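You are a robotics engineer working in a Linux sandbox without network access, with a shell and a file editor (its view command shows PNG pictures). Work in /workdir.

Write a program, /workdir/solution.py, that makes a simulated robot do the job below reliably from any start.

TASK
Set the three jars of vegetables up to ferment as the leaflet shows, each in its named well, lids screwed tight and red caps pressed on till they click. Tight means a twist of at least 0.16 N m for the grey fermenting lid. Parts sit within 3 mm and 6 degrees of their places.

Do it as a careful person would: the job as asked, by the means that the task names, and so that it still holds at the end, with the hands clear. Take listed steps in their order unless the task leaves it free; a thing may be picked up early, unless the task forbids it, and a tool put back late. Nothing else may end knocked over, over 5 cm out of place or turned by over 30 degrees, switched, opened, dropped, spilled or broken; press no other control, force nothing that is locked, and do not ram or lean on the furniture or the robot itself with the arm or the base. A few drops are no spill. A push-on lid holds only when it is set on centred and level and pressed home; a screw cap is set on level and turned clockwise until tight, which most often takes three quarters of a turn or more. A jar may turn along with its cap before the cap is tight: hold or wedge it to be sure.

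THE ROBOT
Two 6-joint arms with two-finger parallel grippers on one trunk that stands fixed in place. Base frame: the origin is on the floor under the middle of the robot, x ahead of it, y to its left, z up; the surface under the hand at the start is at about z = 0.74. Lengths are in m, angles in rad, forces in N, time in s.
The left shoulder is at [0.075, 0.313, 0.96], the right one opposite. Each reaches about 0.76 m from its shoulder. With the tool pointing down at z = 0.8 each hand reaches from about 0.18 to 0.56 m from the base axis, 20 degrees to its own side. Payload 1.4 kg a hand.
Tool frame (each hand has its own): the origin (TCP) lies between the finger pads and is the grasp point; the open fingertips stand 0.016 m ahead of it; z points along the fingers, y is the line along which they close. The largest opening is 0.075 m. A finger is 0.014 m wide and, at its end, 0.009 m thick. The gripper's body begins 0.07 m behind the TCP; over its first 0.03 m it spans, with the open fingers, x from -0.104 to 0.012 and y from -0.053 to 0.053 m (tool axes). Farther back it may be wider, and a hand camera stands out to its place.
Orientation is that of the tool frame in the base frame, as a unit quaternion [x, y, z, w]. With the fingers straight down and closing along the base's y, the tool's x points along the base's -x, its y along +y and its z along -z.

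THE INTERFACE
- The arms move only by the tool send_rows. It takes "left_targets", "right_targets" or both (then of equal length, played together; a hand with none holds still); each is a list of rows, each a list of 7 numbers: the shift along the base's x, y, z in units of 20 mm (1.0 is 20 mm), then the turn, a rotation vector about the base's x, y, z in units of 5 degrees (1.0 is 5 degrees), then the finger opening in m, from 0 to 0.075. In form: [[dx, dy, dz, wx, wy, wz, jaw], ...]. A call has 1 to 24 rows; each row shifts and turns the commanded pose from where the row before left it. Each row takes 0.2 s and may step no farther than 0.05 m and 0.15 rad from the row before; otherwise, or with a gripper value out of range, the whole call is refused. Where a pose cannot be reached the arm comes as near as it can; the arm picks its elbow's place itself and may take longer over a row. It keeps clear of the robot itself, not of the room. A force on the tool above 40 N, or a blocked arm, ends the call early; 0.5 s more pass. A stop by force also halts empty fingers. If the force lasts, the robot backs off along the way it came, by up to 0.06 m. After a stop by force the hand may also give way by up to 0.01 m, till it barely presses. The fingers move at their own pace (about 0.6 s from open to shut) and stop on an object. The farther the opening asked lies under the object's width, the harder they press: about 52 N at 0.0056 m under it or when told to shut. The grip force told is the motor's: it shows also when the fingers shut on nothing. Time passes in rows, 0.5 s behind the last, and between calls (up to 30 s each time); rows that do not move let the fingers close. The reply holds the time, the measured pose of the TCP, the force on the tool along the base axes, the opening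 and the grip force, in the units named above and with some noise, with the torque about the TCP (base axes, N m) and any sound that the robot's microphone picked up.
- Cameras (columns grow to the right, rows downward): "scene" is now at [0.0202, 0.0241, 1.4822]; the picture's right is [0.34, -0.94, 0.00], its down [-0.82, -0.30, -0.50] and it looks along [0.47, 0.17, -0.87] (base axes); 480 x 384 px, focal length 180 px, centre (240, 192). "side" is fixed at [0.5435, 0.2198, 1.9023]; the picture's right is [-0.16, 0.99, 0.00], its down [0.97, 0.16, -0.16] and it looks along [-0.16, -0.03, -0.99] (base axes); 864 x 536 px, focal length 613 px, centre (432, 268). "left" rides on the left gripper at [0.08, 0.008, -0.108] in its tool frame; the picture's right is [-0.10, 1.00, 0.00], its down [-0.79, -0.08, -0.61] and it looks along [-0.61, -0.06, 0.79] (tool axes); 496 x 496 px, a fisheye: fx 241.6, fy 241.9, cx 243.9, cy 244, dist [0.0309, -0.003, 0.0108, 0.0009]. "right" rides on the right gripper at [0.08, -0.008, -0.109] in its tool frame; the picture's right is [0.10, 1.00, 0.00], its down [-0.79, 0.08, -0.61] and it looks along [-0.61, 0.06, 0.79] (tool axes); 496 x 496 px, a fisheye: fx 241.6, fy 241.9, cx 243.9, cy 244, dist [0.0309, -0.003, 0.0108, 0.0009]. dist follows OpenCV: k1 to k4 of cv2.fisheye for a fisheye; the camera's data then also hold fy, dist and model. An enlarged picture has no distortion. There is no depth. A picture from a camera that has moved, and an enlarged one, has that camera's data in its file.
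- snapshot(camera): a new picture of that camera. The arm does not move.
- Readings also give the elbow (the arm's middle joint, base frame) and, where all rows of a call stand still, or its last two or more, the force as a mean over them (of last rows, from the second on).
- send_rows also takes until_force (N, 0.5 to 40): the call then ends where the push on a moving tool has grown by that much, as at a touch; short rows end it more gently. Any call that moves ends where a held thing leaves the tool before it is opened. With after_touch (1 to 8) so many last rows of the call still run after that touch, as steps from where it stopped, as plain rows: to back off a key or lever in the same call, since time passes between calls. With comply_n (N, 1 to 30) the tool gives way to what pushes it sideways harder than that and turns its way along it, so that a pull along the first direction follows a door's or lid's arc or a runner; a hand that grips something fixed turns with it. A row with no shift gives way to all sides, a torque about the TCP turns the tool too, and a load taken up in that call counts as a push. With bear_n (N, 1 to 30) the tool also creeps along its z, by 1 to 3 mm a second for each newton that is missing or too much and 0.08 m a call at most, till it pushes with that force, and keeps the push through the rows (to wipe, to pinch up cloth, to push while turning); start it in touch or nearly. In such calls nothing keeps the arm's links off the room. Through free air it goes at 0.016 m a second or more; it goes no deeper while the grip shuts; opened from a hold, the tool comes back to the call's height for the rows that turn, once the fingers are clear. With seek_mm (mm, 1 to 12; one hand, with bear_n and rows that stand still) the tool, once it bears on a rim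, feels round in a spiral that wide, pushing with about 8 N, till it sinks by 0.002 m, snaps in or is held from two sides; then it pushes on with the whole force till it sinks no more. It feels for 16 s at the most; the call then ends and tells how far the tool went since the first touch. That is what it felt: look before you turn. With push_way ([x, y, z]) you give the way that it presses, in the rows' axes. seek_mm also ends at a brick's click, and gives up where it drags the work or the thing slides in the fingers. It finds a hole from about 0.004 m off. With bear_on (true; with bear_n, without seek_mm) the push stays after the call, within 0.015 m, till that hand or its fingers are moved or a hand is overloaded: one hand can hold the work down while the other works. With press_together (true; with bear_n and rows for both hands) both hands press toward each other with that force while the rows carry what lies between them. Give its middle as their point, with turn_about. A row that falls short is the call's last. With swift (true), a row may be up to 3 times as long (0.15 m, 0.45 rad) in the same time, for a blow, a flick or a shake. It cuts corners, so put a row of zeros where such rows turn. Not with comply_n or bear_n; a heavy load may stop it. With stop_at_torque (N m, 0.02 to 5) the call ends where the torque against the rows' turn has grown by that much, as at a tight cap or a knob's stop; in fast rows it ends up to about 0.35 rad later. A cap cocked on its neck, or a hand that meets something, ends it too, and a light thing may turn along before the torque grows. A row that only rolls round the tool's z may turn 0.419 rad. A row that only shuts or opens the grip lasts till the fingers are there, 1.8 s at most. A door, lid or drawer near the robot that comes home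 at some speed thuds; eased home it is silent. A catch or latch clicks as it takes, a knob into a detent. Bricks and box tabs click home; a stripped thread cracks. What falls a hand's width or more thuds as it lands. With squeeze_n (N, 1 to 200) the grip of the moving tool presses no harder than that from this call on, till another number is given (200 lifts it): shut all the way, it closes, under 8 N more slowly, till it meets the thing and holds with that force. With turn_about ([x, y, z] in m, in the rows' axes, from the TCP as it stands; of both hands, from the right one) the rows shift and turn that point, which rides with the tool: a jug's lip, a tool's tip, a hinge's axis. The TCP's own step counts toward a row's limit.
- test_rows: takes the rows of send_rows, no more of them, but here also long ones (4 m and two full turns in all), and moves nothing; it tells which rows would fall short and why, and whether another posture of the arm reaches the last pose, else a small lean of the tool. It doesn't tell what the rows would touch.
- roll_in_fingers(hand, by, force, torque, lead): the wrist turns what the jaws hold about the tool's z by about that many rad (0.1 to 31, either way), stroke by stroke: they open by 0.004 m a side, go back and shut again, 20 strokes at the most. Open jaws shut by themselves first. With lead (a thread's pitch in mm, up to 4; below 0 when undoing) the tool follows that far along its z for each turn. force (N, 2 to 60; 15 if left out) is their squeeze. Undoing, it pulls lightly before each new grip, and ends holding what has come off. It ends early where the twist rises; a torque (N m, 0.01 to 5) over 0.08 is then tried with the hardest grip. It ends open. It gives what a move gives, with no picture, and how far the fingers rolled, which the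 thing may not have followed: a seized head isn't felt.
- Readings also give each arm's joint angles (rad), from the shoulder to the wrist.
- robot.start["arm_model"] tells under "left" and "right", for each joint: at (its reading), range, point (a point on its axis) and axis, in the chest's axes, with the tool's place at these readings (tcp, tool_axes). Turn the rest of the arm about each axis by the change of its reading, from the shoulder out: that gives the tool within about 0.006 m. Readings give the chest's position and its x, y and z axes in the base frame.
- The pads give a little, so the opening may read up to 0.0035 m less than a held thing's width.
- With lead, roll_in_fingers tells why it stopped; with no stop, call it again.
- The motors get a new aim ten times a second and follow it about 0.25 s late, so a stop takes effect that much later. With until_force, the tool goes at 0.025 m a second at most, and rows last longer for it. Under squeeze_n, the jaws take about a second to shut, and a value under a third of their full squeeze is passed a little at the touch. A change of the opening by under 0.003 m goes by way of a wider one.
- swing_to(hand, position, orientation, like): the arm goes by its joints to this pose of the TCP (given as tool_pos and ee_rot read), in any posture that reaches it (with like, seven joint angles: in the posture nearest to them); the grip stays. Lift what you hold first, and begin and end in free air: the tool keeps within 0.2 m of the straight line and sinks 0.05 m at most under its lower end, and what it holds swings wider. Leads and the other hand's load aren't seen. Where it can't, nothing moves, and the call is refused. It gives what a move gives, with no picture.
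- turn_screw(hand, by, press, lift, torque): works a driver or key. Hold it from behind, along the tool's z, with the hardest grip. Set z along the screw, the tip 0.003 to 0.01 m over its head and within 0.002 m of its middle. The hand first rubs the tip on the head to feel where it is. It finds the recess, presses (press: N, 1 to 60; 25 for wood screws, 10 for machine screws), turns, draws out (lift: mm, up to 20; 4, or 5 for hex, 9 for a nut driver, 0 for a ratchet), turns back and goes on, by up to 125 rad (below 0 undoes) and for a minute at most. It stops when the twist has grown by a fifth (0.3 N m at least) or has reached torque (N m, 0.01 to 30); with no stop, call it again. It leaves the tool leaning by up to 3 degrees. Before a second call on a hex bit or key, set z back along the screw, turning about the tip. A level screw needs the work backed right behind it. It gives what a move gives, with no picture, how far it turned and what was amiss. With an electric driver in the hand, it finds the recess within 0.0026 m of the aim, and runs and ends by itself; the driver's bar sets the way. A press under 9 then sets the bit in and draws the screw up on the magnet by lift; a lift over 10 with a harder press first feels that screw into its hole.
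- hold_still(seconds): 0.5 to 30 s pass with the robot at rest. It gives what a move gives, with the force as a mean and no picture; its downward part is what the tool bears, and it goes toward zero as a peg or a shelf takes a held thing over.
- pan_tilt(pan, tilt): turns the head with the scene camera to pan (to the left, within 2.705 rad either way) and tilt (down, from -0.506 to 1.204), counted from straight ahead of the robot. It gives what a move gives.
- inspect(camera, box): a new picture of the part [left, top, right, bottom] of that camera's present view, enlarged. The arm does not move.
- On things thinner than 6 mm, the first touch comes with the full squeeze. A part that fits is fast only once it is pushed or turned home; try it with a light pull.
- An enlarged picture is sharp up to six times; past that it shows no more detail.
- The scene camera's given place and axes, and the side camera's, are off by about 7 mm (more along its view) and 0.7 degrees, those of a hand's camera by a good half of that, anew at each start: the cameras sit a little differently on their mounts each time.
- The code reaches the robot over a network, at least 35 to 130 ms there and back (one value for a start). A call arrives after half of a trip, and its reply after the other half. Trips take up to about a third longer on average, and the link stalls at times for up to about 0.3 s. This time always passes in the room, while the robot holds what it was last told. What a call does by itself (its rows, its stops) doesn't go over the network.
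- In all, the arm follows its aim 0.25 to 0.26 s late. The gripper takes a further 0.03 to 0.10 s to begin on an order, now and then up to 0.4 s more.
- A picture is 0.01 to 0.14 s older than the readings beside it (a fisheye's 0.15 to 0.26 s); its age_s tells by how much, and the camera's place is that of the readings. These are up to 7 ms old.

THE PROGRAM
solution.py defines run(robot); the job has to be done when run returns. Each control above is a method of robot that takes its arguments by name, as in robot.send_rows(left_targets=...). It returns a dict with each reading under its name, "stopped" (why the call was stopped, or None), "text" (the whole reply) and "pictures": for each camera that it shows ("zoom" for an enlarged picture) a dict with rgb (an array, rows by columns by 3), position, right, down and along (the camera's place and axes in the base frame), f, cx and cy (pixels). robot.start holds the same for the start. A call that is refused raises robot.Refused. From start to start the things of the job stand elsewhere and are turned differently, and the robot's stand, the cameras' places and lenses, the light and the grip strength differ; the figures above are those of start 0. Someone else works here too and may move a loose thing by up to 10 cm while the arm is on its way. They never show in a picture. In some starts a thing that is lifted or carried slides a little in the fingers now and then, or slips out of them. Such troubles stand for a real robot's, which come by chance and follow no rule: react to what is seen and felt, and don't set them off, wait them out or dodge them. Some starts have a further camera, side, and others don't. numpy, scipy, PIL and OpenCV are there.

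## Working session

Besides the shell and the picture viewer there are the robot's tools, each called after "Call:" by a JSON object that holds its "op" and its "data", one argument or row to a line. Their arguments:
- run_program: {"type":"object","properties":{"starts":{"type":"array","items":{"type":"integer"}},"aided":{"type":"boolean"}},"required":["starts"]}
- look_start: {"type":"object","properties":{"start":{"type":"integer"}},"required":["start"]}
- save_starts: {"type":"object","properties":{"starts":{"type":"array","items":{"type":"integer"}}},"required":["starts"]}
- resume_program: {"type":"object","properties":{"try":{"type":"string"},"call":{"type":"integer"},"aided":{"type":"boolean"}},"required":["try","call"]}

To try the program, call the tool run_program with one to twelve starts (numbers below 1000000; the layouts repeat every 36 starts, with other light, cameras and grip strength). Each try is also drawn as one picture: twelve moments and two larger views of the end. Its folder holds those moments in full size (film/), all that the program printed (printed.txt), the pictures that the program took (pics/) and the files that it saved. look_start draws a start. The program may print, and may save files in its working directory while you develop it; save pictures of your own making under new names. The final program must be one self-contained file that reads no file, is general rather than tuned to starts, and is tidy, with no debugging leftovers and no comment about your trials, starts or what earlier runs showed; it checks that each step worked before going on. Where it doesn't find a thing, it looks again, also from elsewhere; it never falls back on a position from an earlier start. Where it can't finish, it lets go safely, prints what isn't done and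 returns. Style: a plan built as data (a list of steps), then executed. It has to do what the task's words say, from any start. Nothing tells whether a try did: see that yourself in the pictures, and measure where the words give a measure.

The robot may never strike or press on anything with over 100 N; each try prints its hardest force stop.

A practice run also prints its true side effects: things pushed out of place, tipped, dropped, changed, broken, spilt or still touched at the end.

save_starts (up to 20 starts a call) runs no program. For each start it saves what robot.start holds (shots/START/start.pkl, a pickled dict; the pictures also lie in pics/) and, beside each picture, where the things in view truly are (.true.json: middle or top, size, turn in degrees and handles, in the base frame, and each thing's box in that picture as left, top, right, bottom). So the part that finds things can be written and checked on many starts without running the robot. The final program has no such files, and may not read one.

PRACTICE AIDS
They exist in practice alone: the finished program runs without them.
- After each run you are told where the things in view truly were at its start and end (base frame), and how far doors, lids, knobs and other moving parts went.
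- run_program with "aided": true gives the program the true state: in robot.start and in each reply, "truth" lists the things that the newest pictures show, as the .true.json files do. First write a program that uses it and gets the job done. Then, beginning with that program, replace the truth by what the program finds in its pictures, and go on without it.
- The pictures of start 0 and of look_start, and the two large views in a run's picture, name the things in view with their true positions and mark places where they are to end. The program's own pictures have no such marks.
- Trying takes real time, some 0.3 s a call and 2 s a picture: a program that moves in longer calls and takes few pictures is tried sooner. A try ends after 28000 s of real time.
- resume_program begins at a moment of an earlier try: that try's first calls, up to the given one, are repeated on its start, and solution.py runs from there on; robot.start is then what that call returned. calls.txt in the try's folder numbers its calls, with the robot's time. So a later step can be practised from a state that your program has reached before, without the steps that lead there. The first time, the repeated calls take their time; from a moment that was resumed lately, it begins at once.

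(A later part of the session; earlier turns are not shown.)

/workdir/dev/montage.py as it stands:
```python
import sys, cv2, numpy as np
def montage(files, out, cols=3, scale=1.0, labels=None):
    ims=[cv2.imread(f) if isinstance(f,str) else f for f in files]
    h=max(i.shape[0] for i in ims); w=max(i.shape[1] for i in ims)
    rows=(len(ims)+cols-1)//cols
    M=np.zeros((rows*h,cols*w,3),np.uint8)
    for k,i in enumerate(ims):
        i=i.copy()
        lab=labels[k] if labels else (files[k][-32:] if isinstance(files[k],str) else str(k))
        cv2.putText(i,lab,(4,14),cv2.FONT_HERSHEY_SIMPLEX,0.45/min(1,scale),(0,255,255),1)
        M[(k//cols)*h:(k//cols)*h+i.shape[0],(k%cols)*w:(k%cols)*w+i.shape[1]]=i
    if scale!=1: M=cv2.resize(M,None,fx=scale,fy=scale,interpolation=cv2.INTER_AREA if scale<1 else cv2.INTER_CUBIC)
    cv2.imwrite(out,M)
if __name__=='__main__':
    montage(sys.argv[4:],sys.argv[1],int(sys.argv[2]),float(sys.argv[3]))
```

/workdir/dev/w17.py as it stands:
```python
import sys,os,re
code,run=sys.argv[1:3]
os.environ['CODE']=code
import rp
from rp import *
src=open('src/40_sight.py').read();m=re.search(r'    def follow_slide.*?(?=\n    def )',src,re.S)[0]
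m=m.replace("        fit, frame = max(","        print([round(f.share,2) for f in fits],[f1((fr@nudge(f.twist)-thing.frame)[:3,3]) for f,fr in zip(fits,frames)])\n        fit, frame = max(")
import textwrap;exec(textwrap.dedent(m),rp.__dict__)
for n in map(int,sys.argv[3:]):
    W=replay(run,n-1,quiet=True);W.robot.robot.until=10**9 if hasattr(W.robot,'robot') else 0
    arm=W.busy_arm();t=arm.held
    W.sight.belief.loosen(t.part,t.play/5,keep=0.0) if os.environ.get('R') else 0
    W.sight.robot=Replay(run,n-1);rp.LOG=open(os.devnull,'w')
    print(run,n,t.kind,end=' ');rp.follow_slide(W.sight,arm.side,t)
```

```bash
cd /workdir/dev; cat harness.py; cat build.py; cat rp.py
```

```text
# ======================= dev harness
import os,sys,time,traceback,pickle
np.set_printoptions(precision=4,suppress=True,linewidth=170)
LOG=sys.stdout;DATA=None;T0=time.time();WRITE_OV=True
def log(*a): LOG.write(' '.join(map(str,a))+'\n')
def f1(v,k=1e3): return '['+' '.join('%.1f'%(x*k) for x in np.ravel(v))+']'
def canvas(v,scale=1,gamma=1): return cv2.resize((255*(v.image[:,:,::-1]/255)**gamma).astype(np.uint8),None,fx=scale,fy=scale,interpolation=cv2.INTER_CUBIC)
def dots(im,px,scale=1,col=(0,255,0),r=.8):
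    for x,y in (px+.5)*scale-.5:
        if abs(x)<5000 and abs(y)<5000: cv2.circle(im,(int(x*16),int(y*16)),int(16*r),col,-1,cv2.LINE_AA,4)
    return im
class Counter:
    def __init__(s,robot,n=0): s.robot=robot;s.start=robot.start;s.Refused=robot.Refused;s.n=n;s.truth={};s.last=None
    def __getattr__(s,n):
        if n.startswith('__'): raise AttributeError(n)
        def f(**k):
            r=getattr(s.robot,n)(**k);s.n+=1;s.last=r
            if r.get('truth') and r.get('pictures'): s.truth=r['truth']
            if DATA:
                d=dict(r);d['pictures']={c:{a:b for a,b in p.items() if a!='rgb'} for c,p in r.get('pictures',{}).items()}
                pickle.dump((s.n,n,k,d),DATA);DATA.flush()
            for line in r.get('text','').split('\n'):
                if any(w in line.lower() for w in('sound','click','thud','crack','heard','stopped','short','reach','left the')): log('   TEXT',s.n,line[:300])
            return r
        return f
OWN={}
class Pick(pickle.Pickler):
    def persistent_id(s,o):
        if isinstance(o,Counter): return 'robot'
        if isinstance(o,type) and o.__module__==Counter.__module__ and o.__name__ in globals(): return 'cls '+o.__name__
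    def reducer_override(s,o):
        if isinstance(o,View): return (object.__new__,(View,),{k:v for k,v in o.__dict__.items() if k in('focal','centre','fisheye','told','size')})
        if type(o).__module__==Counter.__module__ and isinstance(o,Exception): return (type(o),(str(o),))
        return NotImplemented
def dump(o,f): Pick(open(f,'wb')).dump(o)
def undump(f,robot):
    u=pickle.Unpickler(open(f,'rb'));u.persistent_load=lambda i:robot if i=='robot' else globals()[i[4:]];return u.load()
def overlay(S,look,scale=1,only=None):
    im=canvas(look.view,scale,.8);m=cv2.resize(look.view.open,None,fx=scale,fy=scale)<128;im[m]=im[m]*.75;P=S.placed()
    for t,F in P:
        if (only and t not in only) or t.kind in('rack','leaflet') and only: continue
        r=S.visible_outline(look,t.shape,F,[e for e in P if e[0] is not t])[0]
        if len(r): dots(im,look.view.project(look.local(carry(F,r[::2,:3]))),scale,r=.6)
    return im
def wrap(cls,name):
    def deco(f):
        old=getattr(cls,name);setattr(cls,name,lambda s,*a,**k:f(old,s,*a,**k))
    return deco
NOTE=[]
@wrap(Sight,'absorb')
def _(old,s,look,seen,slopes,fit,*a):
    NOTE.append(fit);return old(s,look,seen,slopes,fit,*a)
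def true_of(s,t):
    c=[x for x in (s.robot.truth or []) if x['name'].split()[-1]==t.kind and norm(np.array(x['centre'])-t.middle)<.03]
    return min(c,key=lambda x:norm(np.array(x['centre'])-t.middle)) if c else None
@wrap(Sight,'observe')
def _(old,s,look,things):
    out=[];m=s.measure
    def meas(look,t,placed):
        NOTE.clear();v=m(look,t,placed)
        if v is not None:
            e=f'{t.kind[:3]}:'+('MISS' if not v else '%.2f'%NOTE[-1].share)
            if v and (len(things)<5 or norm(NOTE[-1].twist[:3])>.003): e+=f1(t.frame[:3,:3]@NOTE[-1].twist[:3])
            out.append(e)
        elif len(things)<5: out.append(f'{t.kind[:3]}:none')
        return v
    s.measure=meas
    try: v=old(s,look,things)
    finally: del s.measure
    tr=''
    if len(things)<5:
        for t in things:
            x=t.is_known() and true_of(s,t)
            if x: tr+=f" {t.kind[:3]}{'*' if t.in_hand() else ''}-true{f1(t.middle-x['centre'])} lean {lean(t.frame)/DEG:.1f}/{x['tilt']}"
    log(f'  look {s.robot.n}',' '.join(out),tr)
    if WRITE_OV: cv2.imwrite(f'ov/{s.robot.n:04d}.jpg',overlay(s,look,1,things if len(things)<5 else None))
    return v
@wrap(Sight,'lose')
def _(old,s,t):
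    if t.known: log('  LOSE',t.kind,f1(t.middle))
    return old(s,t)
@wrap(Sight,'adopt')
def _(old,s,look,t):
    old(s,look,t);x=true_of(s,t);log('  FOUND',t.kind,f1(t.middle),'lean %.0f'%(lean(t.frame)/DEG),f1(t.frame[:3,2],1),'share %.2f'%NOTE[-1].share,x and f1(t.middle-x['centre']))
@wrap(Sight,'survey')
def _(old,s):
    old(s);log('  SURVEY missing',[t.kind for t in s.things if not t.known])
@wrap(Arm,'drive')
def _(old,s,path,free=True,press=0.):
    try: old(s,path,free,press)
    finally:
        T=chain(s.side,np.array([path[-1],s.joints]))[2];r=s.reply;h=''
        if s.held and not free:
            x=tru_(s.robot,s.held);h=f' foot {s.held.frame[2,3]*1e3:.1f} true {x}'
            if s.held.kind=='lid': h+=' jar %s'%(tru_(s.robot,s.held,'jar',.08),)
        log(f"  drv {s.robot.n} {s.side[0]} n{len(path)} at{f1(s.frame[:3,3])} miss{f1((T[1]-T[0])[:3,3])} F{f1(r[s.side+'_wrist_force'],1)} Tz {s.felt()[1][2]:.2f} w {s.opening*1e3:.1f}",'' if free else f'p{np.max(press):.0f}',h)
def tru_(robot,thing,kind=None,d=.03):
    c=[x for x in (robot.last or {}).get('truth') or [] if x['name'].split()[-1]==(kind or thing.kind) and norm(np.array(x['centre'])-thing.middle)<d]
    c.sort(key=lambda x:norm(np.array(x['centre'])-thing.middle))
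    return c and ' '.join('%.0f'%v for v in (*np.array(c[0]['centre'])*1e3,c[0]['yaw'],c[0]['tilt']))
@wrap(Arm,'grip')
def _(old,s,*a,**k):
    p=s.frame;r=old(s,*a,**k);log(f"  grip {s.robot.n} {a} -> {s.opening*1e3:.1f} f {s.reply[s.side+'_finger_force']} moved{f1((s.frame-p)[:3,3])}");return r
@wrap(Worker,'pick')
def _(old,s,m):
    z=m.grasp[:3,2];log(f'PICK {m.thing.kind} {m.arm.side} at{f1(m.thing.middle)} cost {m.cost:.2f} tilt {np.arccos(-z[2])/DEG:.0f} short {m.part.short} place {m.place is not None and (f1(m.place[:3,3]),f1(m.place[:3,2],1))}');return old(s,m)
@wrap(Worker,'attempt')
def _(old,s,step):
    if DATA: dump((s,PLAN),f'ck_{s.robot.n:04d}.pkl')
    log(f"STEP {step} {'(recover)' if s.trouble else ''} try {step.tries} call {s.robot.n} cpu {time.process_time():.0f} wall {time.time()-T0:.0f}")
    return old(s,step)
for _n in('fit','recover','look_round','make_room'):
    @wrap(Worker,_n)
    def _(old,s,*a):
        try: return old(s,*a)
        except Exception as e:
            log('TROUBLE',repr(e),'at',[f'{f.name}:{f.lineno}' for f in traceback.extract_tb(e.__traceback__) if f.name not in('_','<lambda>')])
            if not isinstance(e,Trouble): log(traceback.format_exc())
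            raise
def report(W):
    S=W.sight
    for v in VEGETABLES:
        o=[]
        for k in PARTS:
            t=W.sitting(k,v)
            if t:
                x,b=true_of(S,t),true_of(S,t.parent);r=inverse(t.parent.frame)@t.frame
                o.append(f"{k} est{f1(r[:3,3]-PARTS[k].seat*UP)}"+(f" true{f1(np.array(x['centre'])-b['centre'])} t{x['tilt']}" if x and b else ''))
        log('END',v,' | '.join(o))
def run(robot):
    global LOG,DATA,PLAN
    LOG=open('log.txt','w',buffering=1);DATA=open('replies.pkl','wb');os.makedirs('ov',exist_ok=True)
    d=dict(robot.start);pickle.dump(d,open('start.pkl','wb'))
    import builtins;globals()['print']=lambda *a,**k:log('PRINT',*a)
    PLAN,worker=make_plan(),Worker(Counter(robot))
    PLAN=PLAN_FILTER(PLAN)
    try:
        HOOK(worker)
        while step:=worker.next_step(PLAN):
            worker.attempt(step)
            if time.time()-T0>WALL_LIMIT: log('WALL LIMIT');break
        worker.finish()
    except BaseException: log(traceback.format_exc());builtins.print('CRASH')
    dump((worker,PLAN),f'ck_{worker.robot.n:04d}.pkl');report(worker)
    undone=[str(step) for step in PLAN if step.kind and not worker.is_done(step)]
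    log('UNDONE',undone,'calls',worker.robot.n,f'cpu {time.process_time():.0f} wall {time.time()-T0:.0f}');builtins.print('undone',len(undone))
PLAN_FILTER=lambda p:p
HOOK=lambda w:None
WALL_LIMIT=6000
@wrap(Worker,'hand_over')
def _(old,s,m):
    log('HANDOVER',m.thing.kind);r=old(s,m);log('HANDED');return r
@wrap(Planner,'meeting')
def _(old,s,a,b):
    fr,gr=old(s,a,b);log('  MEET',f1(fr[:3,3]),f1(fr[:3,2],1),'taker',f1(tilt_and_heading(gr),1/DEG),'giver',f1(tilt_and_heading(inverse(a.held.frame)@a.frame),1/DEG));return fr,gr
@wrap(Sight,'rests_otherwise')
def _(old,s,side,t):
    o=[];m=s.fit_resting
    def fr(look,t,F,others):
        f=m(look,t,F,others);o.append((len(f.points)*(f.share-.25)*norm(look.local(F[:3,3]))/.2,lean(F)/DEG,f.share));return f
    s.fit_resting=fr
    try: r=old(s,side,t)
    finally: del s.fit_resting
    best={}
    for e in sorted(o[1:]): best[round(e[1])]=e
    x=true_of(s,t);log(f'  RESTS {s.robot.n}',t.kind,r,'now %.0f@%.0f/%.2f'%o[0],'|',' '.join('%.0f@%.0f/%.2f'%e for e in best.values()),'true tilt',x and x['tilt']);return r
@wrap(Worker,'drag')
def _(old,s,m):
    z=m.grasp[:3,2];log(f'DRAG {m.thing.kind} {m.arm.side} at{f1(m.thing.middle)} cost {m.cost:.2f} way {f1((m.place-m.thing.frame)[:3,3])}');r=old(s,m);log('DRAGGED to',f1(m.thing.middle));return r
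import glob,sys
s=''.join(open(f).read().rstrip('\n')+'\n\n\n' for f in sorted(glob.glob('/workdir/dev/src/*.py'))).rstrip('\n')+'\n'
if len(sys.argv)>1 and sys.argv[1]!='final':
    s+=open('/workdir/dev/harness.py').read()+''.join(open(f).read() for f in sys.argv[2:])
open('/workdir/solution.py','w').write(s);compile(s,'solution.py','exec');print(len(s.split('\n')),'lines')
"""offline: load sources + harness, replay a run from a checkpoint"""
import glob,os,json,pickle,types
os.environ.setdefault('OMP_NUM_THREADS','1')
for _f in [os.environ['CODE']] if 'CODE' in os.environ else sorted(glob.glob('/workdir/dev/src/*.py'))+['/workdir/dev/harness.py']: exec(compile(open(_f).read(),_f,'exec'))
from montage import montage
WRITE_OV=False
class Refused(Exception): pass
class End(BaseException): pass
def rundir(r): return glob.glob(f'/workdir/runs/{r}')[0] if not r.startswith('/') else r
def replies(run):
    out={};f=open(rundir(run)+'/replies.pkl','rb')
    while True:
        try: n,name,k,d=pickle.load(f)
        except EOFError: return out
        out[n]=name,k,d
def picfiles(run,R=None):
    R=R or replies(run);fs=sorted((f for f in glob.glob(rundir(run)+'/pics/*.png') if '/000_' not in f),key=lambda f:int(f.split('/')[-1].split('_')[0]))
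    ns=[n for n in R if R[n][0] in('snapshot','inspect')];assert len(fs)==len(ns),(len(fs),len(ns));return dict(zip(ns,fs))
class Replay:
    Refused=Refused
    def __init__(s,run,n=0,until=10**9): s.run=rundir(run);s.start=pickle.load(open(s.run+'/start.pkl','rb'));s.R=replies(run);s.n=n;s.until=until;s.files=picfiles(run,s.R)
    def reply(s,n):
        name,k,d=s.R[n];d=dict(d);d['pictures']={c:dict(p,rgb=cv2.imread(s.files[n])[:,:,::-1].copy()) for c,p in d['pictures'].items() if name in('snapshot','inspect')};return d
    def __getattr__(s,name):
        if name.startswith('__'): raise AttributeError(name)
        def f(**k):
            if s.n>=s.until or s.n+1 not in s.R: raise End('end')
            if s.R[s.n+1][0]!=name: raise End(f'diverged at {s.n+1}: {name} vs {s.R[s.n+1][0]}')
            s.n+=1;return s.reply(s.n)
        return f
def checkpoints(run): return sorted(int(f[-8:-4]) for f in glob.glob(rundir(run)+'/ck_*.pkl'))
def restore(run,n,until=10**9):
    return undump(f'{rundir(run)}/ck_{n:04d}.pkl',Counter(Replay(run,n,until),n))
def replay(run,until,frm=None,quiet=False):
    """worker just before call until+1"""
    global LOG
    n=max(c for c in checkpoints(run) if c<=(until-1 if frm is None else frm));W,plan=restore(run,n,until);old=LOG
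    if quiet: LOG=open(os.devnull,'w')
    try:
        while step:=W.next_step(plan): W.attempt(step)
    except End as e:
        if str(e)!='end': print(e)
    LOG=old;return W
_restore=restore
def restore(*a,**k):
    W,plan=_restore(*a,**k)
    for t in W.sight.things:
        t.shape=SHAPES[t.kind]
        if not hasattr(t,'strayed'): t.strayed=not t.known and bool(t.last_seen.any())
    W.sight.mirages=[m for m in W.sight.mirages if not isinstance(m[0],str)]
    return W,plan
```

```bash
cd /workdir/dev; sed -i 's/^code,run=sys.argv\[1:3\]/code,name_=sys.argv[1:3]/; s/replay(run,/replay(name_,/; s/Replay(run,/Replay(name_,/; s/print(run,/print(name_,/' w17.py
( R=1 timeout 300 python w17.py code039.py 039_start381 81 89 96 2>&1 | tail -5 ) &
( R=1 timeout 300 python w17.py code039.py 039_start375 27 2>&1 | tail -3 ) &
( R=1 timeout 300 python w17.py code039.py 039_start369 141 2>&1 | tail -3 ) &
wait
( R=1 timeout 200 python w17.py code031.py 031_start18 31 2>&1 | tail -3 ) &
( R=1 timeout 200 python w17.py code033.py 033_start58 166 2>&1 | tail -3 ) &
( timeout 200 python w17.py code032.py 032_start12 96 2>&1 | tail -3 ) &
( timeout 200 python w17.py code033.py 033_start51 33 2>&1 | tail -3 ) &
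( timeout 200 python w17.py code033.py 033_start48 74 2>&1 | tail -3 ) &
wait; nproc
```

```text
039_start369 141 jar [0.36, 0.85, 0.79, 0.81, 0.72] ['[-0.3 -0.8 0.8]', '[-2.1 -3.2 -21.8]', '[-2.9 -2.0 -21.5]', '[-2.6 -2.2 -21.6]', '[-3.7 -1.5 -21.3]']
039_start375 27 jar [0.38, 0.78, 0.78, 0.77, 0.77] ['[-2.3 -1.4 1.2]', '[-2.3 -1.0 -21.9]', '[-2.3 -1.0 -21.9]', '[-2.3 -1.0 -21.9]', '[-2.3 -1.1 -22.0]']
039_start381 81 jar [0.3, 0.47, 0.61, 0.61, 0.34] ['[-0.2 -1.1 1.2]', '[-3.0 -2.4 -24.8]', '[-3.2 -3.1 -24.9]', '[-3.2 -3.1 -24.9]', '[5.6 7.3 -39.6]']
039_start381 89 jar [0.33, 0.24, 0.52, 0.59, 0.46] ['[-3.1 -2.6 1.9]', '[-10.5 -8.7 -14.9]', '[-7.9 -5.3 -24.6]', '[-9.5 -5.9 -24.9]', '[-4.3 -3.1 -24.1]']
039_start381 96 jar [0.34, 0.56, 0.49, 0.63, 0.23] ['[-6.9 -3.9 -0.6]', '[-10.7 -4.9 -24.6]', '[-7.7 -4.3 -23.9]', '[-12.5 -5.1 -25.0]', '[11.2 4.5 -19.8]']
033_start48 74 jar [0.56, 0.39, 0.52, 0.47, 0.51] ['[-0.1 0.3 0.3]', '[-7.9 10.5 1.1]', '[-4.5 7.1 -1.6]', '[6.7 -8.7 -34.1]', '[0.8 -1.1 -33.0]']
033_start58 166 jar [0.39, 0.86, 0.86, 0.85, 0.86] ['[-2.2 0.5 -1.9]', '[-5.3 1.4 -22.7]', '[-5.3 1.4 -22.7]', '[-5.3 1.4 -22.8]', '[-5.3 1.4 -22.7]']
032_start12 96 jar [0.5, 0.31, 0.37, 0.5, 0.44] ['[-0.4 1.2 0.4]', '[-3.0 0.4 -3.2]', '[-3.7 5.1 -3.2]', '[-0.2 2.4 -32.6]', '[3.0 -4.0 -33.7]']
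    if s.R[s.n+1][0]!=name: raise End(f'diverged at {s.n+1}: {name} vs {s.R[s.n+1][0]}')
                            ^^^^^^^^^^^^^^^^^^^^^^^^^^^^^^^^^^^^^^^^^^^^^^^^^^^^^^^^^^^^
rp.End: diverged at 31: inspect vs snapshot
033_start51 33 jar [0.53, 0.53, 0.53, 0.3, 0.26] ['[0.3 -0.1 0.1]', '[0.3 -0.1 0.1]', '[0.3 -0.1 0.1]', '[9.8 -6.8 -9.0]', '[3.8 -3.3 -15.8]']
2
```

```bash
cd /workdir/dev; cat src/70_job.py
```

```text
# ---------------------------------------------------------------------------- the job

@dataclass
class Step:
    """One entry of the plan: a method of the Worker, and for "fit" the part and its jar."""
    action: str
    kind: str = ""
    vegetable: str = ""
    tries: int = 0
    done: bool = False

    def __str__(self):
        return f"{self.kind} for the {self.vegetable}" if self.kind else self.action.replace("_", " ")


def make_plan():
    """The leaflet's steps in its order, each for the three jars."""
    def fit(*kinds):
        return [Step("fit", kind, vegetable) for kind in kinds for vegetable in VEGETABLES]

    return [Step("look_round"), Step("make_room"), *fit("jar", "weight", "lid"),
            Step("make_room"), *fit("airlock", "float", "cap"), Step("look_round")]


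def fills_grip(arm):
    return abs(arm.opening - arm.part.width + 0.001) < 0.004


def is_tight(twists):
    return any(sum(twist > share * TIGHT_TWIST for twist in twists) >= count for share, count in ((1.6, 1), (1.0, 2), (0.87, 4)))


def seat_on(thing, base):
    """Where a thing's foot is in the frame of its base."""
    return (inverse(base.frame) @ thing.frame)[:3, 3]


def is_inside(thing, base):
    """Whether a part has passed the mouth of its base."""
    foot = seat_on(thing, base)
    return norm(foot[:2]) < 0.006 and foot[2] < PARTS[thing.kind].mouth - 0.0045


def in_grip(arm, height):
    """A point of the held part's axis, in the tool's frame."""
    return carry(inverse(arm.frame) @ arm.held.frame, height * UP)


def tilt_of(arm):
    """How the hand leans when the part that it holds is upright."""
    axis = (inverse(arm.frame) @ arm.held.frame)[:3, 2]
    return np.array([np.arctan2(-axis[0], -axis[2])])


def release_height(arm):
    """How low the held part's foot is to go on its base; round a float, the fingertips must stay over the rim."""
    if arm.held.kind != "float":
        return arm.part.release
    tips = carry(inverse(arm.held.frame) @ arm.frame, np.array([[0.007, 0, 0.016], [-0.007, 0, 0.016]]))
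    return np.clip(arm.part.mouth + 0.004 - tips[:, 2].min(), arm.part.release, arm.part.mouth - 0.008)


def holding_for(arm, base, grasp):
    """A function that gives the tool pose which has the held part's foot so high on base()."""
    def tool(height):
        seat = inverse(arm.frame) @ arm.held.frame
        mismatch = (grasp @ seat)[:2, :2]
        twirl = np.arctan2(mismatch[1, 0] - mismatch[0, 1], np.trace(mismatch))
        return base() @ pose(height * UP) @ spin(twirl) @ inverse(seat)
    return tool


class Worker:
    """Carries out the steps of the plan, checking each by sight and by feel."""

    MOST_TRIES = 8

    def __init__(self, robot):
        self.robot, belief = robot, Belief()
        self.arms = {side: Arm(robot, belief, side) for side in ARM_FOOT}
        self.sight = Sight(robot, belief, self.arms)
        self.planner = Planner(self.sight)
        self.trouble, self.last_aim, self.last_base = None, None, None
        self.fumbles, self.combings, self.excused, self.combed_for = 0, 0, set(), set()

    # ---- getting about

    @staticmethod
    def park_joints(arm):
        way = np.sign(ARM_FOOT[arm.side][1])
        return solve_joints(arm.side, pose([0.1, 0.62 * way, 1.02], pointing(1.45 * way, 0.25)))

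    def park(self, arm):
        if not arm.parked:
            goal = self.park_joints(arm)
            arm.travel([goal] if self.sight.table is None else self.planner.route(arm, goal, np.inf))
            arm.parked = True

    def go_over(self, arm, aim, thing=None):
        """Takes a hand to the pose aim(), pausing higher up for a look while its place is vague."""
        for other in self.arms.values():
            if other is not arm:
                self.park(other)
        self.last_aim = arm.side, aim()
        for height in (0.1, 0.05):
            if thing and arm.doubt(arm.joints_for(aim()), thing) > 0.006:
                inward = unit((ARM_FOOT[arm.side] - aim()[:3, 3]) * [1, 1, 0])
                stops = arm.joints_for(pose(height * UP + np.arange(0, 0.2, 0.02)[:, None] * inward) @ aim())
                stops = stops[joint_room(stops) > 0.05]
                if len(stops):
                    gaps = self.planner.gaps(arm, stops, WIDE_OPEN, self.planner.obstacles())
                    arm.travel(self.planner.route(arm, stops[gaps.clip(None, 0.015).argmax()]))
                    self.sight.glance(arm.side)
        arm.travel(self.planner.route(arm, arm.joints_for(aim())))

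    # ---- looking

    def lost(self):
        return {thing for thing in self.sight.things if thing.kind in PARTS and not thing.known}

    def look_at(self, point, arms):
        """Looks the table over round a point, with the handiest of these hands."""
        arm, tool = self.planner.viewpoint(point, arms)
        if arm:
            arm.jaw = WIDE_OPEN
            self.go_over(arm, lambda: tool)
            self.sight.comb(arm.side, point)

    def take_bearings(self, arm):
        """Has a hand that is new to the work look down on a crowded spot, to learn how the arm truly stands."""
        if arm.side not in self.sight.aimed:
            spots = np.array([thing.middle for thing, _ in self.sight.placed() if thing.kind not in ("rack", "leaflet")])
            crowds = (norm(spots[:, None] - spots, axis=2) < 0.15).sum(1)
            away = norm((spots - ARM_FOOT[arm.side])[:, :2], axis=1)
            self.look_at(spots[(crowds - 60 * (away - 0.5).clip(0)).argmax()], [arm])

    def look_round(self, step=None):
        """Looks the table over with the head's camera and, for what that does not show, with the hands'."""
        for arm in self.arms.values():
            self.park(arm)
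        if self.sight.table is None or not self.sight.one("well").known:
            self.robot.pan_tilt(pan=0.25 + 0.1 * np.sin(2.0 * step.tries - 2.0) if step else 0.25, tilt=0.9)
            self.robot.hold_still(seconds=0.5)
        self.sight.survey()
        if self.lost() - self.combed_for:
            self.combed_for, self.combings = self.lost(), self.combings + 1
            last_seen = max((thing.last_seen for thing in self.lost()), key=norm)
            middles = self.sight.cells(2, 5).mean(1) if self.combings % 2 else self.sight.cells(3, 4).mean(1)
            for middle in sorted(middles, key=lambda middle: norm(middle - last_seen)):
                if self.lost():
                    self.look_at(middle, self.arms.values())
            self.combed_for = self.lost()

    def check_loose(self, arm, thing):
        """Makes sure from where the hand hovers that a thing and its neighbours are there, and measures it closely."""
        before = thing.middle
        look, verdicts = self.sight.glance(arm.side)
        said = self.sight.peer(arm.side, [thing])[thing], verdicts.get(thing)
        missed = said[0] is False or said == (None, False)
        if (missed or thing.strayed or thing.match < 0.7 or lean(thing.frame) > 1) and self.sight.rests_otherwise(arm.side, thing):
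            raise Moved(f"the {thing.kind} does not rest as it seemed to")
        if missed:
            mirage = thing.shape, thing.frame
            self.sight.lose(thing)
            self.sight.search([look], [thing.kind], before, fallen=True)
            self.sight.mirages += [mirage] * (not thing.known)
            raise (Moved if thing.known else Trouble)(f"the {thing.kind} is not where it was")
        gone = {other for other, there in verdicts.items() if there is False and other.is_loose()} - self.excused - {thing}
        if gone:
            self.excused |= gone
            raise Trouble(f"one {gone.pop().kind} is not where it was")
        if norm(thing.middle - before) > 0.012:
            raise Moved(f"the {thing.kind} has shifted")

    def check_base(self, arm, base):
        """Makes sure that what the held part goes onto is there, and measures both closely."""
        verdicts = self.sight.glance(arm.side)[1]
        closely = self.sight.peer(arm.side, [base, arm.held])
        if closely[base] is False and not verdicts.get(self.sight.one("stand") if base.kind == "well" else base):
            if base.kind == "airlock":
                self.sight.lose(base)
            raise Trouble(f"the {base.kind} is not where it was")
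        if closely[arm.held] is False and not verdicts.get(arm.held) or not fills_grip(arm):
            raise (Moved if self.find_load(arm) else Trouble)(f"the {arm.held.kind} has slid in the fingers")
        if not closely[arm.held] or arm.held.match < 0.7:
            self.find_load(arm)

    def find_load(self, arm):
        """Looks how a part hangs in the fingers when it may have slid there; tells whether it was seen."""
        if not fills_grip(arm):
            arm.part = replace(arm.part, width=arm.opening + 0.001)
        self.sight.follow_slide(arm.side, arm.held)
        return self.sight.peer(arm.side, [arm.held])[arm.held]

    def lift(self, arm):
        """Lifts the held part clear; tells whether it still fills the grip as it did."""
        arm.rise(0.025)
        steady = fills_grip(arm)
        if not steady:
            self.find_load(arm)
        return steady

    def check_seat(self, arm, thing, base, strict):
        """Looks whether a part that was let go sits in its place."""
        part = PARTS[thing.kind]
        seen = self.sight.peer(arm.side, [thing], [base])[thing]
        for height in (part.seat, part.mouth - 0.012, part.mouth):
            if not seen:
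                thing.put(base, pose(height * UP), spreads(2, 3, 3), spreads(2, 3, 4))
                seen = self.sight.glance(arm.side)[1].get(thing)
        if not seen:
            self.leave_on(thing, base, part.seat)
        if seen is False and thing.kind in ("airlock", "float", "cap"):
            self.sight.lose(thing)
            raise Trouble(f"the {thing.kind} is not on the {base.kind}")
        seat = inverse(base.frame) @ thing.frame
        aside, over = norm(carry(seat, thing.shape.height / 2 * UP)[:2]), seat[2, 3] - part.seat
        amiss = over > 0.008 or strict and (over > 0.0025 or lean(seat) > 4.5 * DEG or aside > 0.0024 and not part.press)
        thing.home = not amiss or thing.kind == "float" and seat[2, 3] < part.release
        if amiss:
            raise Moved(f"the {thing.kind} sits {aside / MM:.1f} mm aside, {over / MM:.1f} mm high and leans {lean(seat) / DEG:.0f} degrees")

    # ---- taking and leaving

    def reach_for(self, move):
        """Brings the hand to its grasp on a thing, looking on the way."""
        arm, thing, part = move.arm, move.thing, move.part
        opening = part.opening if thing.is_loose() else min(part.width + part.wider + 0.004, WIDE_OPEN)

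        def grasp(height=0.0):
            return part.backed(thing.frame @ move.grasp, height)

        self.take_bearings(arm)
        arm.jaw = opening
        self.go_over(arm, lambda: grasp(part.hover), thing)
        if thing.is_loose():
            self.check_loose(arm, thing)
        else:
            self.sight.glance(arm.side)
        arm.settle(grasp(part.hover), GRASP_POINT, 3 * MM)
        arm.glide(grasp(0.002))
        if self.sight.peer(arm.side, [thing])[thing] is False and thing.is_loose() and lean(thing.frame) < 1:
            self.sight.lose(thing)
            raise Trouble(f"the {thing.kind} is not at the fingertips")
        arm.settle(grasp(), GRASP_POINT, 1.3 * MM)

    def pick(self, move):
        self.reach_for(move)
        self.take_up(move.arm, move.thing, move.part)
        self.fumbles = 0

    def drag(self, move):
        """Presses lightly on a thing, draws it along the table and looks where it has got to."""
        arm, thing = move.arm, move.thing
        self.reach_for(move)
        way = pose((move.place - thing.frame)[:3, 3])
        path = arm.paced(arm.line_to(way @ arm.frame), 0.006)
        arm.bear(DRAG_PRESS, arm.joints)
        arm.drive(path, False, DRAG_PRESS)
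        arm.bear(0.0, path[-1])
        self.sight.lay(thing, way @ thing.frame, 10)
        thing.strayed = True
        arm.rise(move.part.hover)
        with contextlib.suppress(Moved):
            self.check_loose(arm, thing)

    def relocate(self, move):
        """Brings a thing to another place on the table."""
        if move.part.drags:
            self.drag(move)
        elif move.part.low:
            self.put_down(self.hand_over(move))
        elif move.place is None:
            self.pick(move)
            self.put_down(move.arm)
        else:
            self.pick(move)
            self.set_on_table(move.arm, move.place)

    @staticmethod
    def take_up(arm, thing, part):
        """Shuts the fingers on a thing, which squares it up between the pads."""
        arm.part = part
        arm.grip(0.0)
        if not fills_grip(arm):
            raise Hindered(f"the fingers shut to {arm.opening:.4f} m on the {thing.kind}")
        seat = inverse(arm.frame) @ thing.frame
        axis = seat[:3, 2]
        square = turn(unit(np.cross(axis, axis * [1, 0, 1])) * np.arcsin(abs(axis[1]))) @ seat[:3, :3]
        point = carry(seat, part.grasp * UP) * [1, 0, 1]
        thing.put(arm, pose(point, square) @ pose(-part.grasp * UP),
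                  np.array([1.0 * MM, 0.4 * MM, 1.0 * MM, 0.6 * DEG, 0.6 * DEG, 0.6 * DEG]),
                  np.array([5 * MM, 0.3 * MM, 5 * MM, 0.5 * DEG, 8 * DEG, 0.5 * DEG]), point)
        arm.held = thing

    @staticmethod
    def let_go(arm, wider):
        arm.held = None
        arm.grip(min(arm.part.width + wider, WIDE_OPEN))

    def leave_on(self, thing, base, height):
        """Takes a part to rest on its base, which may have shifted under it."""
        if base.kind == "jar":
            self.sight.belief.loosen(base.part, spreads(1.2 if thing.kind == "lid" else 0.4, 0, 0))
        thing.put(base, pose(height * UP), spreads(*PARTS[thing.kind].play), spreads(2, 4, 3))

    def set_on_table(self, arm, place):
        thing = arm.held
        self.lift(arm)
        seated = holding_for(arm, lambda: place, self.planner.grasps(arm, thing, place, arm.part, tilt_of(arm))[1][0])
        self.go_over(arm, lambda: raised(seated(0.0), 0.02))
        self.sight.glance(arm.side)
        if not self.sight.peer(arm.side, [thing])[thing] or thing.match < 0.7 or not fills_grip(arm):
            self.find_load(arm)
        arm.glide(raised(seated(0.0), 0.004))
        arm.settle(raised(seated(0.0), 0.004), in_grip(arm, 0), 3 * MM)
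        for _ in range(3):
            over = (thing.frame - place)[2, 3]
            if over > 0.0005 and arm.felt()[0][2] < 6:
                arm.shift(-(over + 0.001) * UP, in_grip(arm, 0), free=False)
        self.sight.lay(thing, pose((thing.frame - place)[:3, 3] * [1, 1, 0]) @ place, 2)
        self.let_go(arm, 0.02)
        arm.rise(arm.part.hover)
        if self.sight.peer(arm.side, [thing])[thing] is False:
            self.sight.lose(thing)
            raise Trouble(f"the {thing.kind} does not stay where it was set")

    def put_down(self, arm):
        """Sets what a hand holds on the handiest free spot, upright if that can be done and it was taken squarely."""
        thing, tilt = arm.held, tilt_of(arm)
        leans = (90,) if any(arm.part.askew) else (0, *thing.shape.falls)
        thing.strayed = True
        spots = self.planner.free_spots(thing, arm, arm, self.planner.obstacles(), np.fmod(tilt[0], np.pi / 2))
        places = [pose(spot) @ stance for spot in spots for stance in stances(thing.shape, leans, 8)]
        self.set_on_table(arm, min(places, key=lambda place: 5 * lean(place)
                                   + self.planner.grasps(arm, thing, place, arm.part, tilt)[0][0]))

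    def hand_over(self, move):
        """Picks a fallen part up by its foot and lets the other hand take it by its top; gives that hand."""
        giver, thing, part = move.arm, move.thing, PARTS[move.thing.kind]
        taker = next(arm for arm in self.arms.values() if arm is not giver)
        self.take_bearings(taker)
        self.pick(move)
        giver.rise(0.04)
        frame, grasp = self.planner.meeting(giver, taker)
        giver.travel(self.planner.route(giver, giver.joints_for(frame @ inverse(thing.frame) @ giver.frame)))
        self.sight.peer(giver.side, [thing])

        def reaching(distance):
            return thing.frame @ raised(grasp, distance)

        taker.jaw = part.opening
        taker.travel(self.planner.route(taker, taker.joints_for(reaching(STANDOFF))))
        self.sight.glance(taker.side)
        try:
            for distance in (part.hover, 0.003, 0.0):
                if not self.sight.peer(taker.side, [thing])[thing] and distance:
                    raise Trouble(f"the {thing.kind} is not to be seen in the other hand")
                taker.glide(reaching(distance))
                taker.settle(reaching(distance), GRASP_POINT, 1.5 * MM)
            self.take_up(taker, thing, part)
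            self.let_go(giver, 0.02)
        finally:
            if not taker.held:
                taker.grip(part.opening)
            taker.glide(pose(STANDOFF * thing.frame[:3, 2]) @ taker.frame)
        return taker

    def make_room(self, step):
        """Moves the parts that the hands could not get at once the jars and what goes on them stand in the way."""
        for thing in self.sight.things:
            for _ in range(3):
                move = thing.is_loose() and self.planner.way_out(thing)
                if move:
                    self.relocate(move)
                if not (move and move.part.drags):
                    break

    # ---- fitting

    def lower_in(self, arm, base, tool):
        """Lines the held part up over the mouth of its base and lowers it in, a little aside if it keeps catching."""
        thing, part, release = arm.held, arm.part, release_height(arm)
        over, inside = part.mouth + 0.004, max(part.mouth - 0.007, release)
        for aside in np.array([(0, 0, 0), (0, 0, 0), (2, 0, 0), (-2, 0, 0), (0, 2, 0), (0, -2, 0)]) * MM:
            aside = pose(carry(spin(tilt_and_heading(arm.frame)[1]), aside))
            arm.glide(aside @ tool(over))
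            for _ in range(3):
                before = tool(over)
                self.sight.peer(arm.side, [base, thing])
                arm.settle(aside @ tool(over), in_grip(arm, 0), 1.1 * MM)
                if norm(carry(tool(over) - before, in_grip(arm, 0))) < 1.5 * MM:
                    break
            for _ in range(2):
                arm.shift(carry(aside @ tool(inside) - arm.frame, in_grip(arm, 0)), in_grip(arm, 0), free=False)
                if seat_on(thing, base)[2] < inside + 0.002:
                    return arm.glide(aside @ tool(release), 0.006, free=False)
                if arm.felt()[0][2] > 6:
                    break
            self.sight.belief.loosen(base.part, spreads(0.6 * (base.kind == "jar"), 0, 0))
        raise Trouble(f"the {thing.kind} does not go onto the {base.kind}")

    def turning(self, arm, angle, level):
        """Joints that turn the held lid clockwise along its thread, by this angle or as far as they stay steady."""
        angles = np.arange(0, angle, TURN_STEP * np.sign(angle))
        axis = pose(arm.held.frame[:3, 3])
        path = arm.joints_for(raised(axis @ spin(-angles) @ inverse(axis) @ arm.frame, -THREAD_PITCH * angles / (2 * np.pi)))
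        ease = self.planner.ease(arm, path, arm.held)
        return path[:1 + (ease[1:] > np.clip(ease[0], -0.35, level) - 0.04).cumprod().sum()]

    def screw_down(self, arm, jar):
        """Turns the lid stroke by stroke until it is tight, pressing the jar into its well so that it stays."""
        turned, twists = 0.0, []
        for _ in range(20):
            grasp, level = self.planner.stroke(arm, arm.held)
            arm.rest()
            path, row = self.turning(arm, 3.6, level), 0
            while row + 1 < len(path) and not is_tight(twists):
                late = turned + row * TURN_STEP > 5 or max(twists, default=0) > TIGHT_TWIST / 2
                start, row = row, min(row + (5 if late else 10), len(path) - 1)
                arm.drive(path[start:row + 1], False, WEDGING_PRESS if late else 14.0)
                force, torque = arm.felt()
                if norm(force[:2]) > 13:
                    break
                twists.append(torque[2])
            arm.bear(0.0, path[row])
            turned += row * TURN_STEP
            if is_tight(twists):
                return
            if turned > 6 * np.pi:
                break
            self.regrip(arm, jar, grasp)
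        raise Trouble("the lid does not get tight")

    def regrip(self, arm, jar, grasp):
        """Lets the lid go, turns the open hand back round it and takes it again."""
        lid, part = arm.held, arm.part
        axis = pose(lid.frame[:3, 3])
        self.leave_on(lid, jar, seat_on(lid, jar)[2])
        self.let_go(arm, WIDE_OPEN)
        away = spin(-np.arctan2(*(axis[:3, 3] - ARM_FOOT[arm.side])[1::-1]))
        tilts, headings = np.linspace(tilt_and_heading(away @ arm.frame), tilt_and_heading(away @ grasp), 12).T
        arm.travel(arm.joints_for(axis @ inverse(away) @ part.held_at(headings, tilts)))
        self.sight.peer(arm.side, [lid])
        arm.settle(pose(lid.frame[:3, 3]) @ grasp, GRASP_POINT, 1.3 * MM)
        self.take_up(arm, lid, part)

    def drive_home(self, arm, base, tool):
        """Seats a part that has passed the mouth of its base: by screwing, by pressing or by centring it to drop."""
        thing, part, touching = arm.held, arm.part, arm.joints
        if thing.kind == "lid":
            arm.bear(part.press, touching)
            return self.screw_down(arm, base)
        if thing.kind == "cap":
            for force in (8.0, 14.0, 20.0, 26.0, 32.0):
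                if not arm.clicked:
                    arm.bear(force, touching)
        elif part.press:
            for force in (part.press / 2, part.press):
                arm.bear(force, touching)
        if part.press:
            arm.rest()
        release = release_height(arm)
        self.sight.peer(arm.side, [base, thing])
        if not part.press:
            for _ in range(2):
                arm.settle(tool(release), in_grip(arm, thing.shape.height / 2), 0.8 * MM)
        if seat_on(thing, base)[2] > release + 0.004:
            raise Trouble(f"the {thing.kind} does not go home")

    def base_of(self, kind, vegetable):
        onto = PARTS[kind].onto
        return self.sight.one("well", vegetable) if onto == "well" else self.sitting(onto, vegetable)

    def sitting(self, kind, vegetable):
        """The part of this kind that sits on a vegetable's stack, if there is one."""
        base = self.base_of(kind, vegetable)
        return next((thing for thing in self.sight.all(kind) if base and thing.parent is base), None)

    def fetch(self, step, base):
        """Takes the step's part in hand, by way of the table where no arm can do it all; gives that arm."""
        for _ in range(5):
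            sitting = self.sitting(step.kind, step.vegetable)
            things = [sitting] if sitting else [thing for thing in self.sight.all(step.kind)
                                                if thing.is_loose() and thing.colour in (step.kind, step.vegetable)]
            if not things:
                if step.tries % 3 == 2:
                    self.combed_for, self.sight.mirages = set(), []
                raise Trouble(f"no {step.kind} is to be seen")
            move = self.planner.best_move(things, base)
            if not np.isfinite(move.cost):
                break
            if move.place is None and move.part is PARTS[step.kind]:
                self.pick(move)
                return move.arm
            self.relocate(move)
        raise Trouble(f"no {step.kind} is within reach")

    def fit(self, step):
        """Puts one part in its place."""
        base = self.last_base = self.base_of(step.kind, step.vegetable)
        arm = self.busy_arm() or self.fetch(step, base)
        thing, part, arm.clicked = arm.held, arm.part, False
        if is_inside(thing, base):
            tool = holding_for(arm, lambda: base.frame, inverse(base.frame) @ arm.frame)
            if thing.kind == "lid":
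                arm.drive(self.turning(arm, -0.9, 0.0), False, 14.0)
        else:
            if not self.lift(arm):
                raise Moved(f"the {thing.kind} has slid in the fingers")
            cost, grasps = self.planner.fittings(arm, thing, base, tilt_of(arm))
            if not np.isfinite(cost[0]):
                raise Trouble(f"the {thing.kind} cannot be fitted as it is held")
            tool = holding_for(arm, lambda: base.frame, grasps[0])
            self.go_over(arm, lambda: tool(part.mouth + 0.025), base)
            self.check_base(arm, base)
            self.lower_in(arm, base, tool)
        self.drive_home(arm, base, tool)
        self.leave_on(thing, base, part.seat)
        thing.home = thing.kind == "float"
        self.let_go(arm, part.wider)
        arm.rise(part.hover + 0.01)
        self.check_seat(arm, thing, base, strict=step.tries < self.MOST_TRIES / 2)
        if thing.kind == "cap" and not arm.clicked and step.tries < 3:
            thing.home = False
            raise Moved("the cap did not click")

    # ---- going through the plan

    def busy_arm(self):
        return next((arm for arm in self.arms.values() if arm.held), None)

    def free_hand(self, arm):
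        """Finds out what a hand still holds, leaves a part that is in its place there, and draws the hand up."""
        thing, base = arm.held, self.last_base
        if thing:
            arm.grip(0.0)
            if arm.opening < 0.003:
                self.sight.lose(thing)
                self.last_aim = arm.held = None
            elif base and base.is_known() and base.kind == arm.part.onto and arm.part.press and is_inside(thing, base):
                arm.rest()
                self.leave_on(thing, base, seat_on(thing, base)[2])
                arm.held = None
        if not arm.held and not arm.jaw and arm.opening > 0.003 and arm.part:
            arm.grip(min(arm.opening + arm.part.wider, WIDE_OPEN))
        arm.rise(0.045)

    def recover(self, tries):
        """After trouble: takes the hands out of the work and, if they are empty, looks everything over."""
        trouble, self.trouble = self.trouble, None
        for arm in self.arms.values():
            if not arm.parked:
                self.free_hand(arm)
        if isinstance(trouble, Hindered) and self.last_aim:
            self.planner.grudges.append(self.last_aim)
        self.fumbles += 1
        self.sight.unsettle(0.3 * np.clip(tries - 1, 0, 2))
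        if not self.busy_arm() and self.sight.one("well").known:
            self.look_round()

    def is_done(self, step):
        if not step.kind:
            return step.done
        thing = self.sitting(step.kind, step.vegetable)
        return bool(thing and thing.home)

    def next_step(self, plan):
        """The first step that is still to do and can be done: all that comes before it on its jar is done."""
        given_up = set()
        for step in plan:
            if not self.is_done(step) and step.vegetable not in given_up:
                if step.tries < self.MOST_TRIES:
                    return step
                if not self.sight.one("well").known:
                    break
                given_up |= {step.vegetable} - {""}
        return None

    def attempt(self, step):
        step.tries += 1
        try:
            if self.trouble:
                self.recover(step.tries - 1)
                step.tries -= 1
                return
            arm = self.busy_arm()
            if arm and (arm.part != PARTS.get(step.kind) or arm.held.colour not in (step.kind, step.vegetable) or self.fumbles > 1):
                self.put_down(arm)
            getattr(self, step.action)(step)
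            step.done, self.planner.grudges = True, []
        except Exception as trouble:
            print(f"{step}: {trouble}")
            self.trouble = None if isinstance(trouble, Moved) else trouble

    def finish(self):
        """Sets down what is still held and takes the hands clear."""
        for arm in self.arms.values():
            for _ in range(3):
                try:
                    if self.trouble and not arm.parked:
                        self.free_hand(arm)
                    if arm.held:
                        self.put_down(arm)
                    self.park(arm)
                    break
                except Exception as trouble:
                    print(f"clearing the {arm.side} hand: {trouble}")
                    self.trouble = trouble


def run(robot):
    plan, worker = make_plan(), Worker(robot)
    while step := worker.next_step(plan):
        worker.attempt(step)
    worker.finish()
    undone = [str(step) for step in plan if step.kind and not worker.is_done(step)]
    print("Not done: " + ", ".join(undone) if undone else "All three jars are set up.")
```

```bash
cd /workdir/dev; python build.py dev; cp ../solution.py code040.py; cp -r src src_040
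```

```text
2670 lines
```

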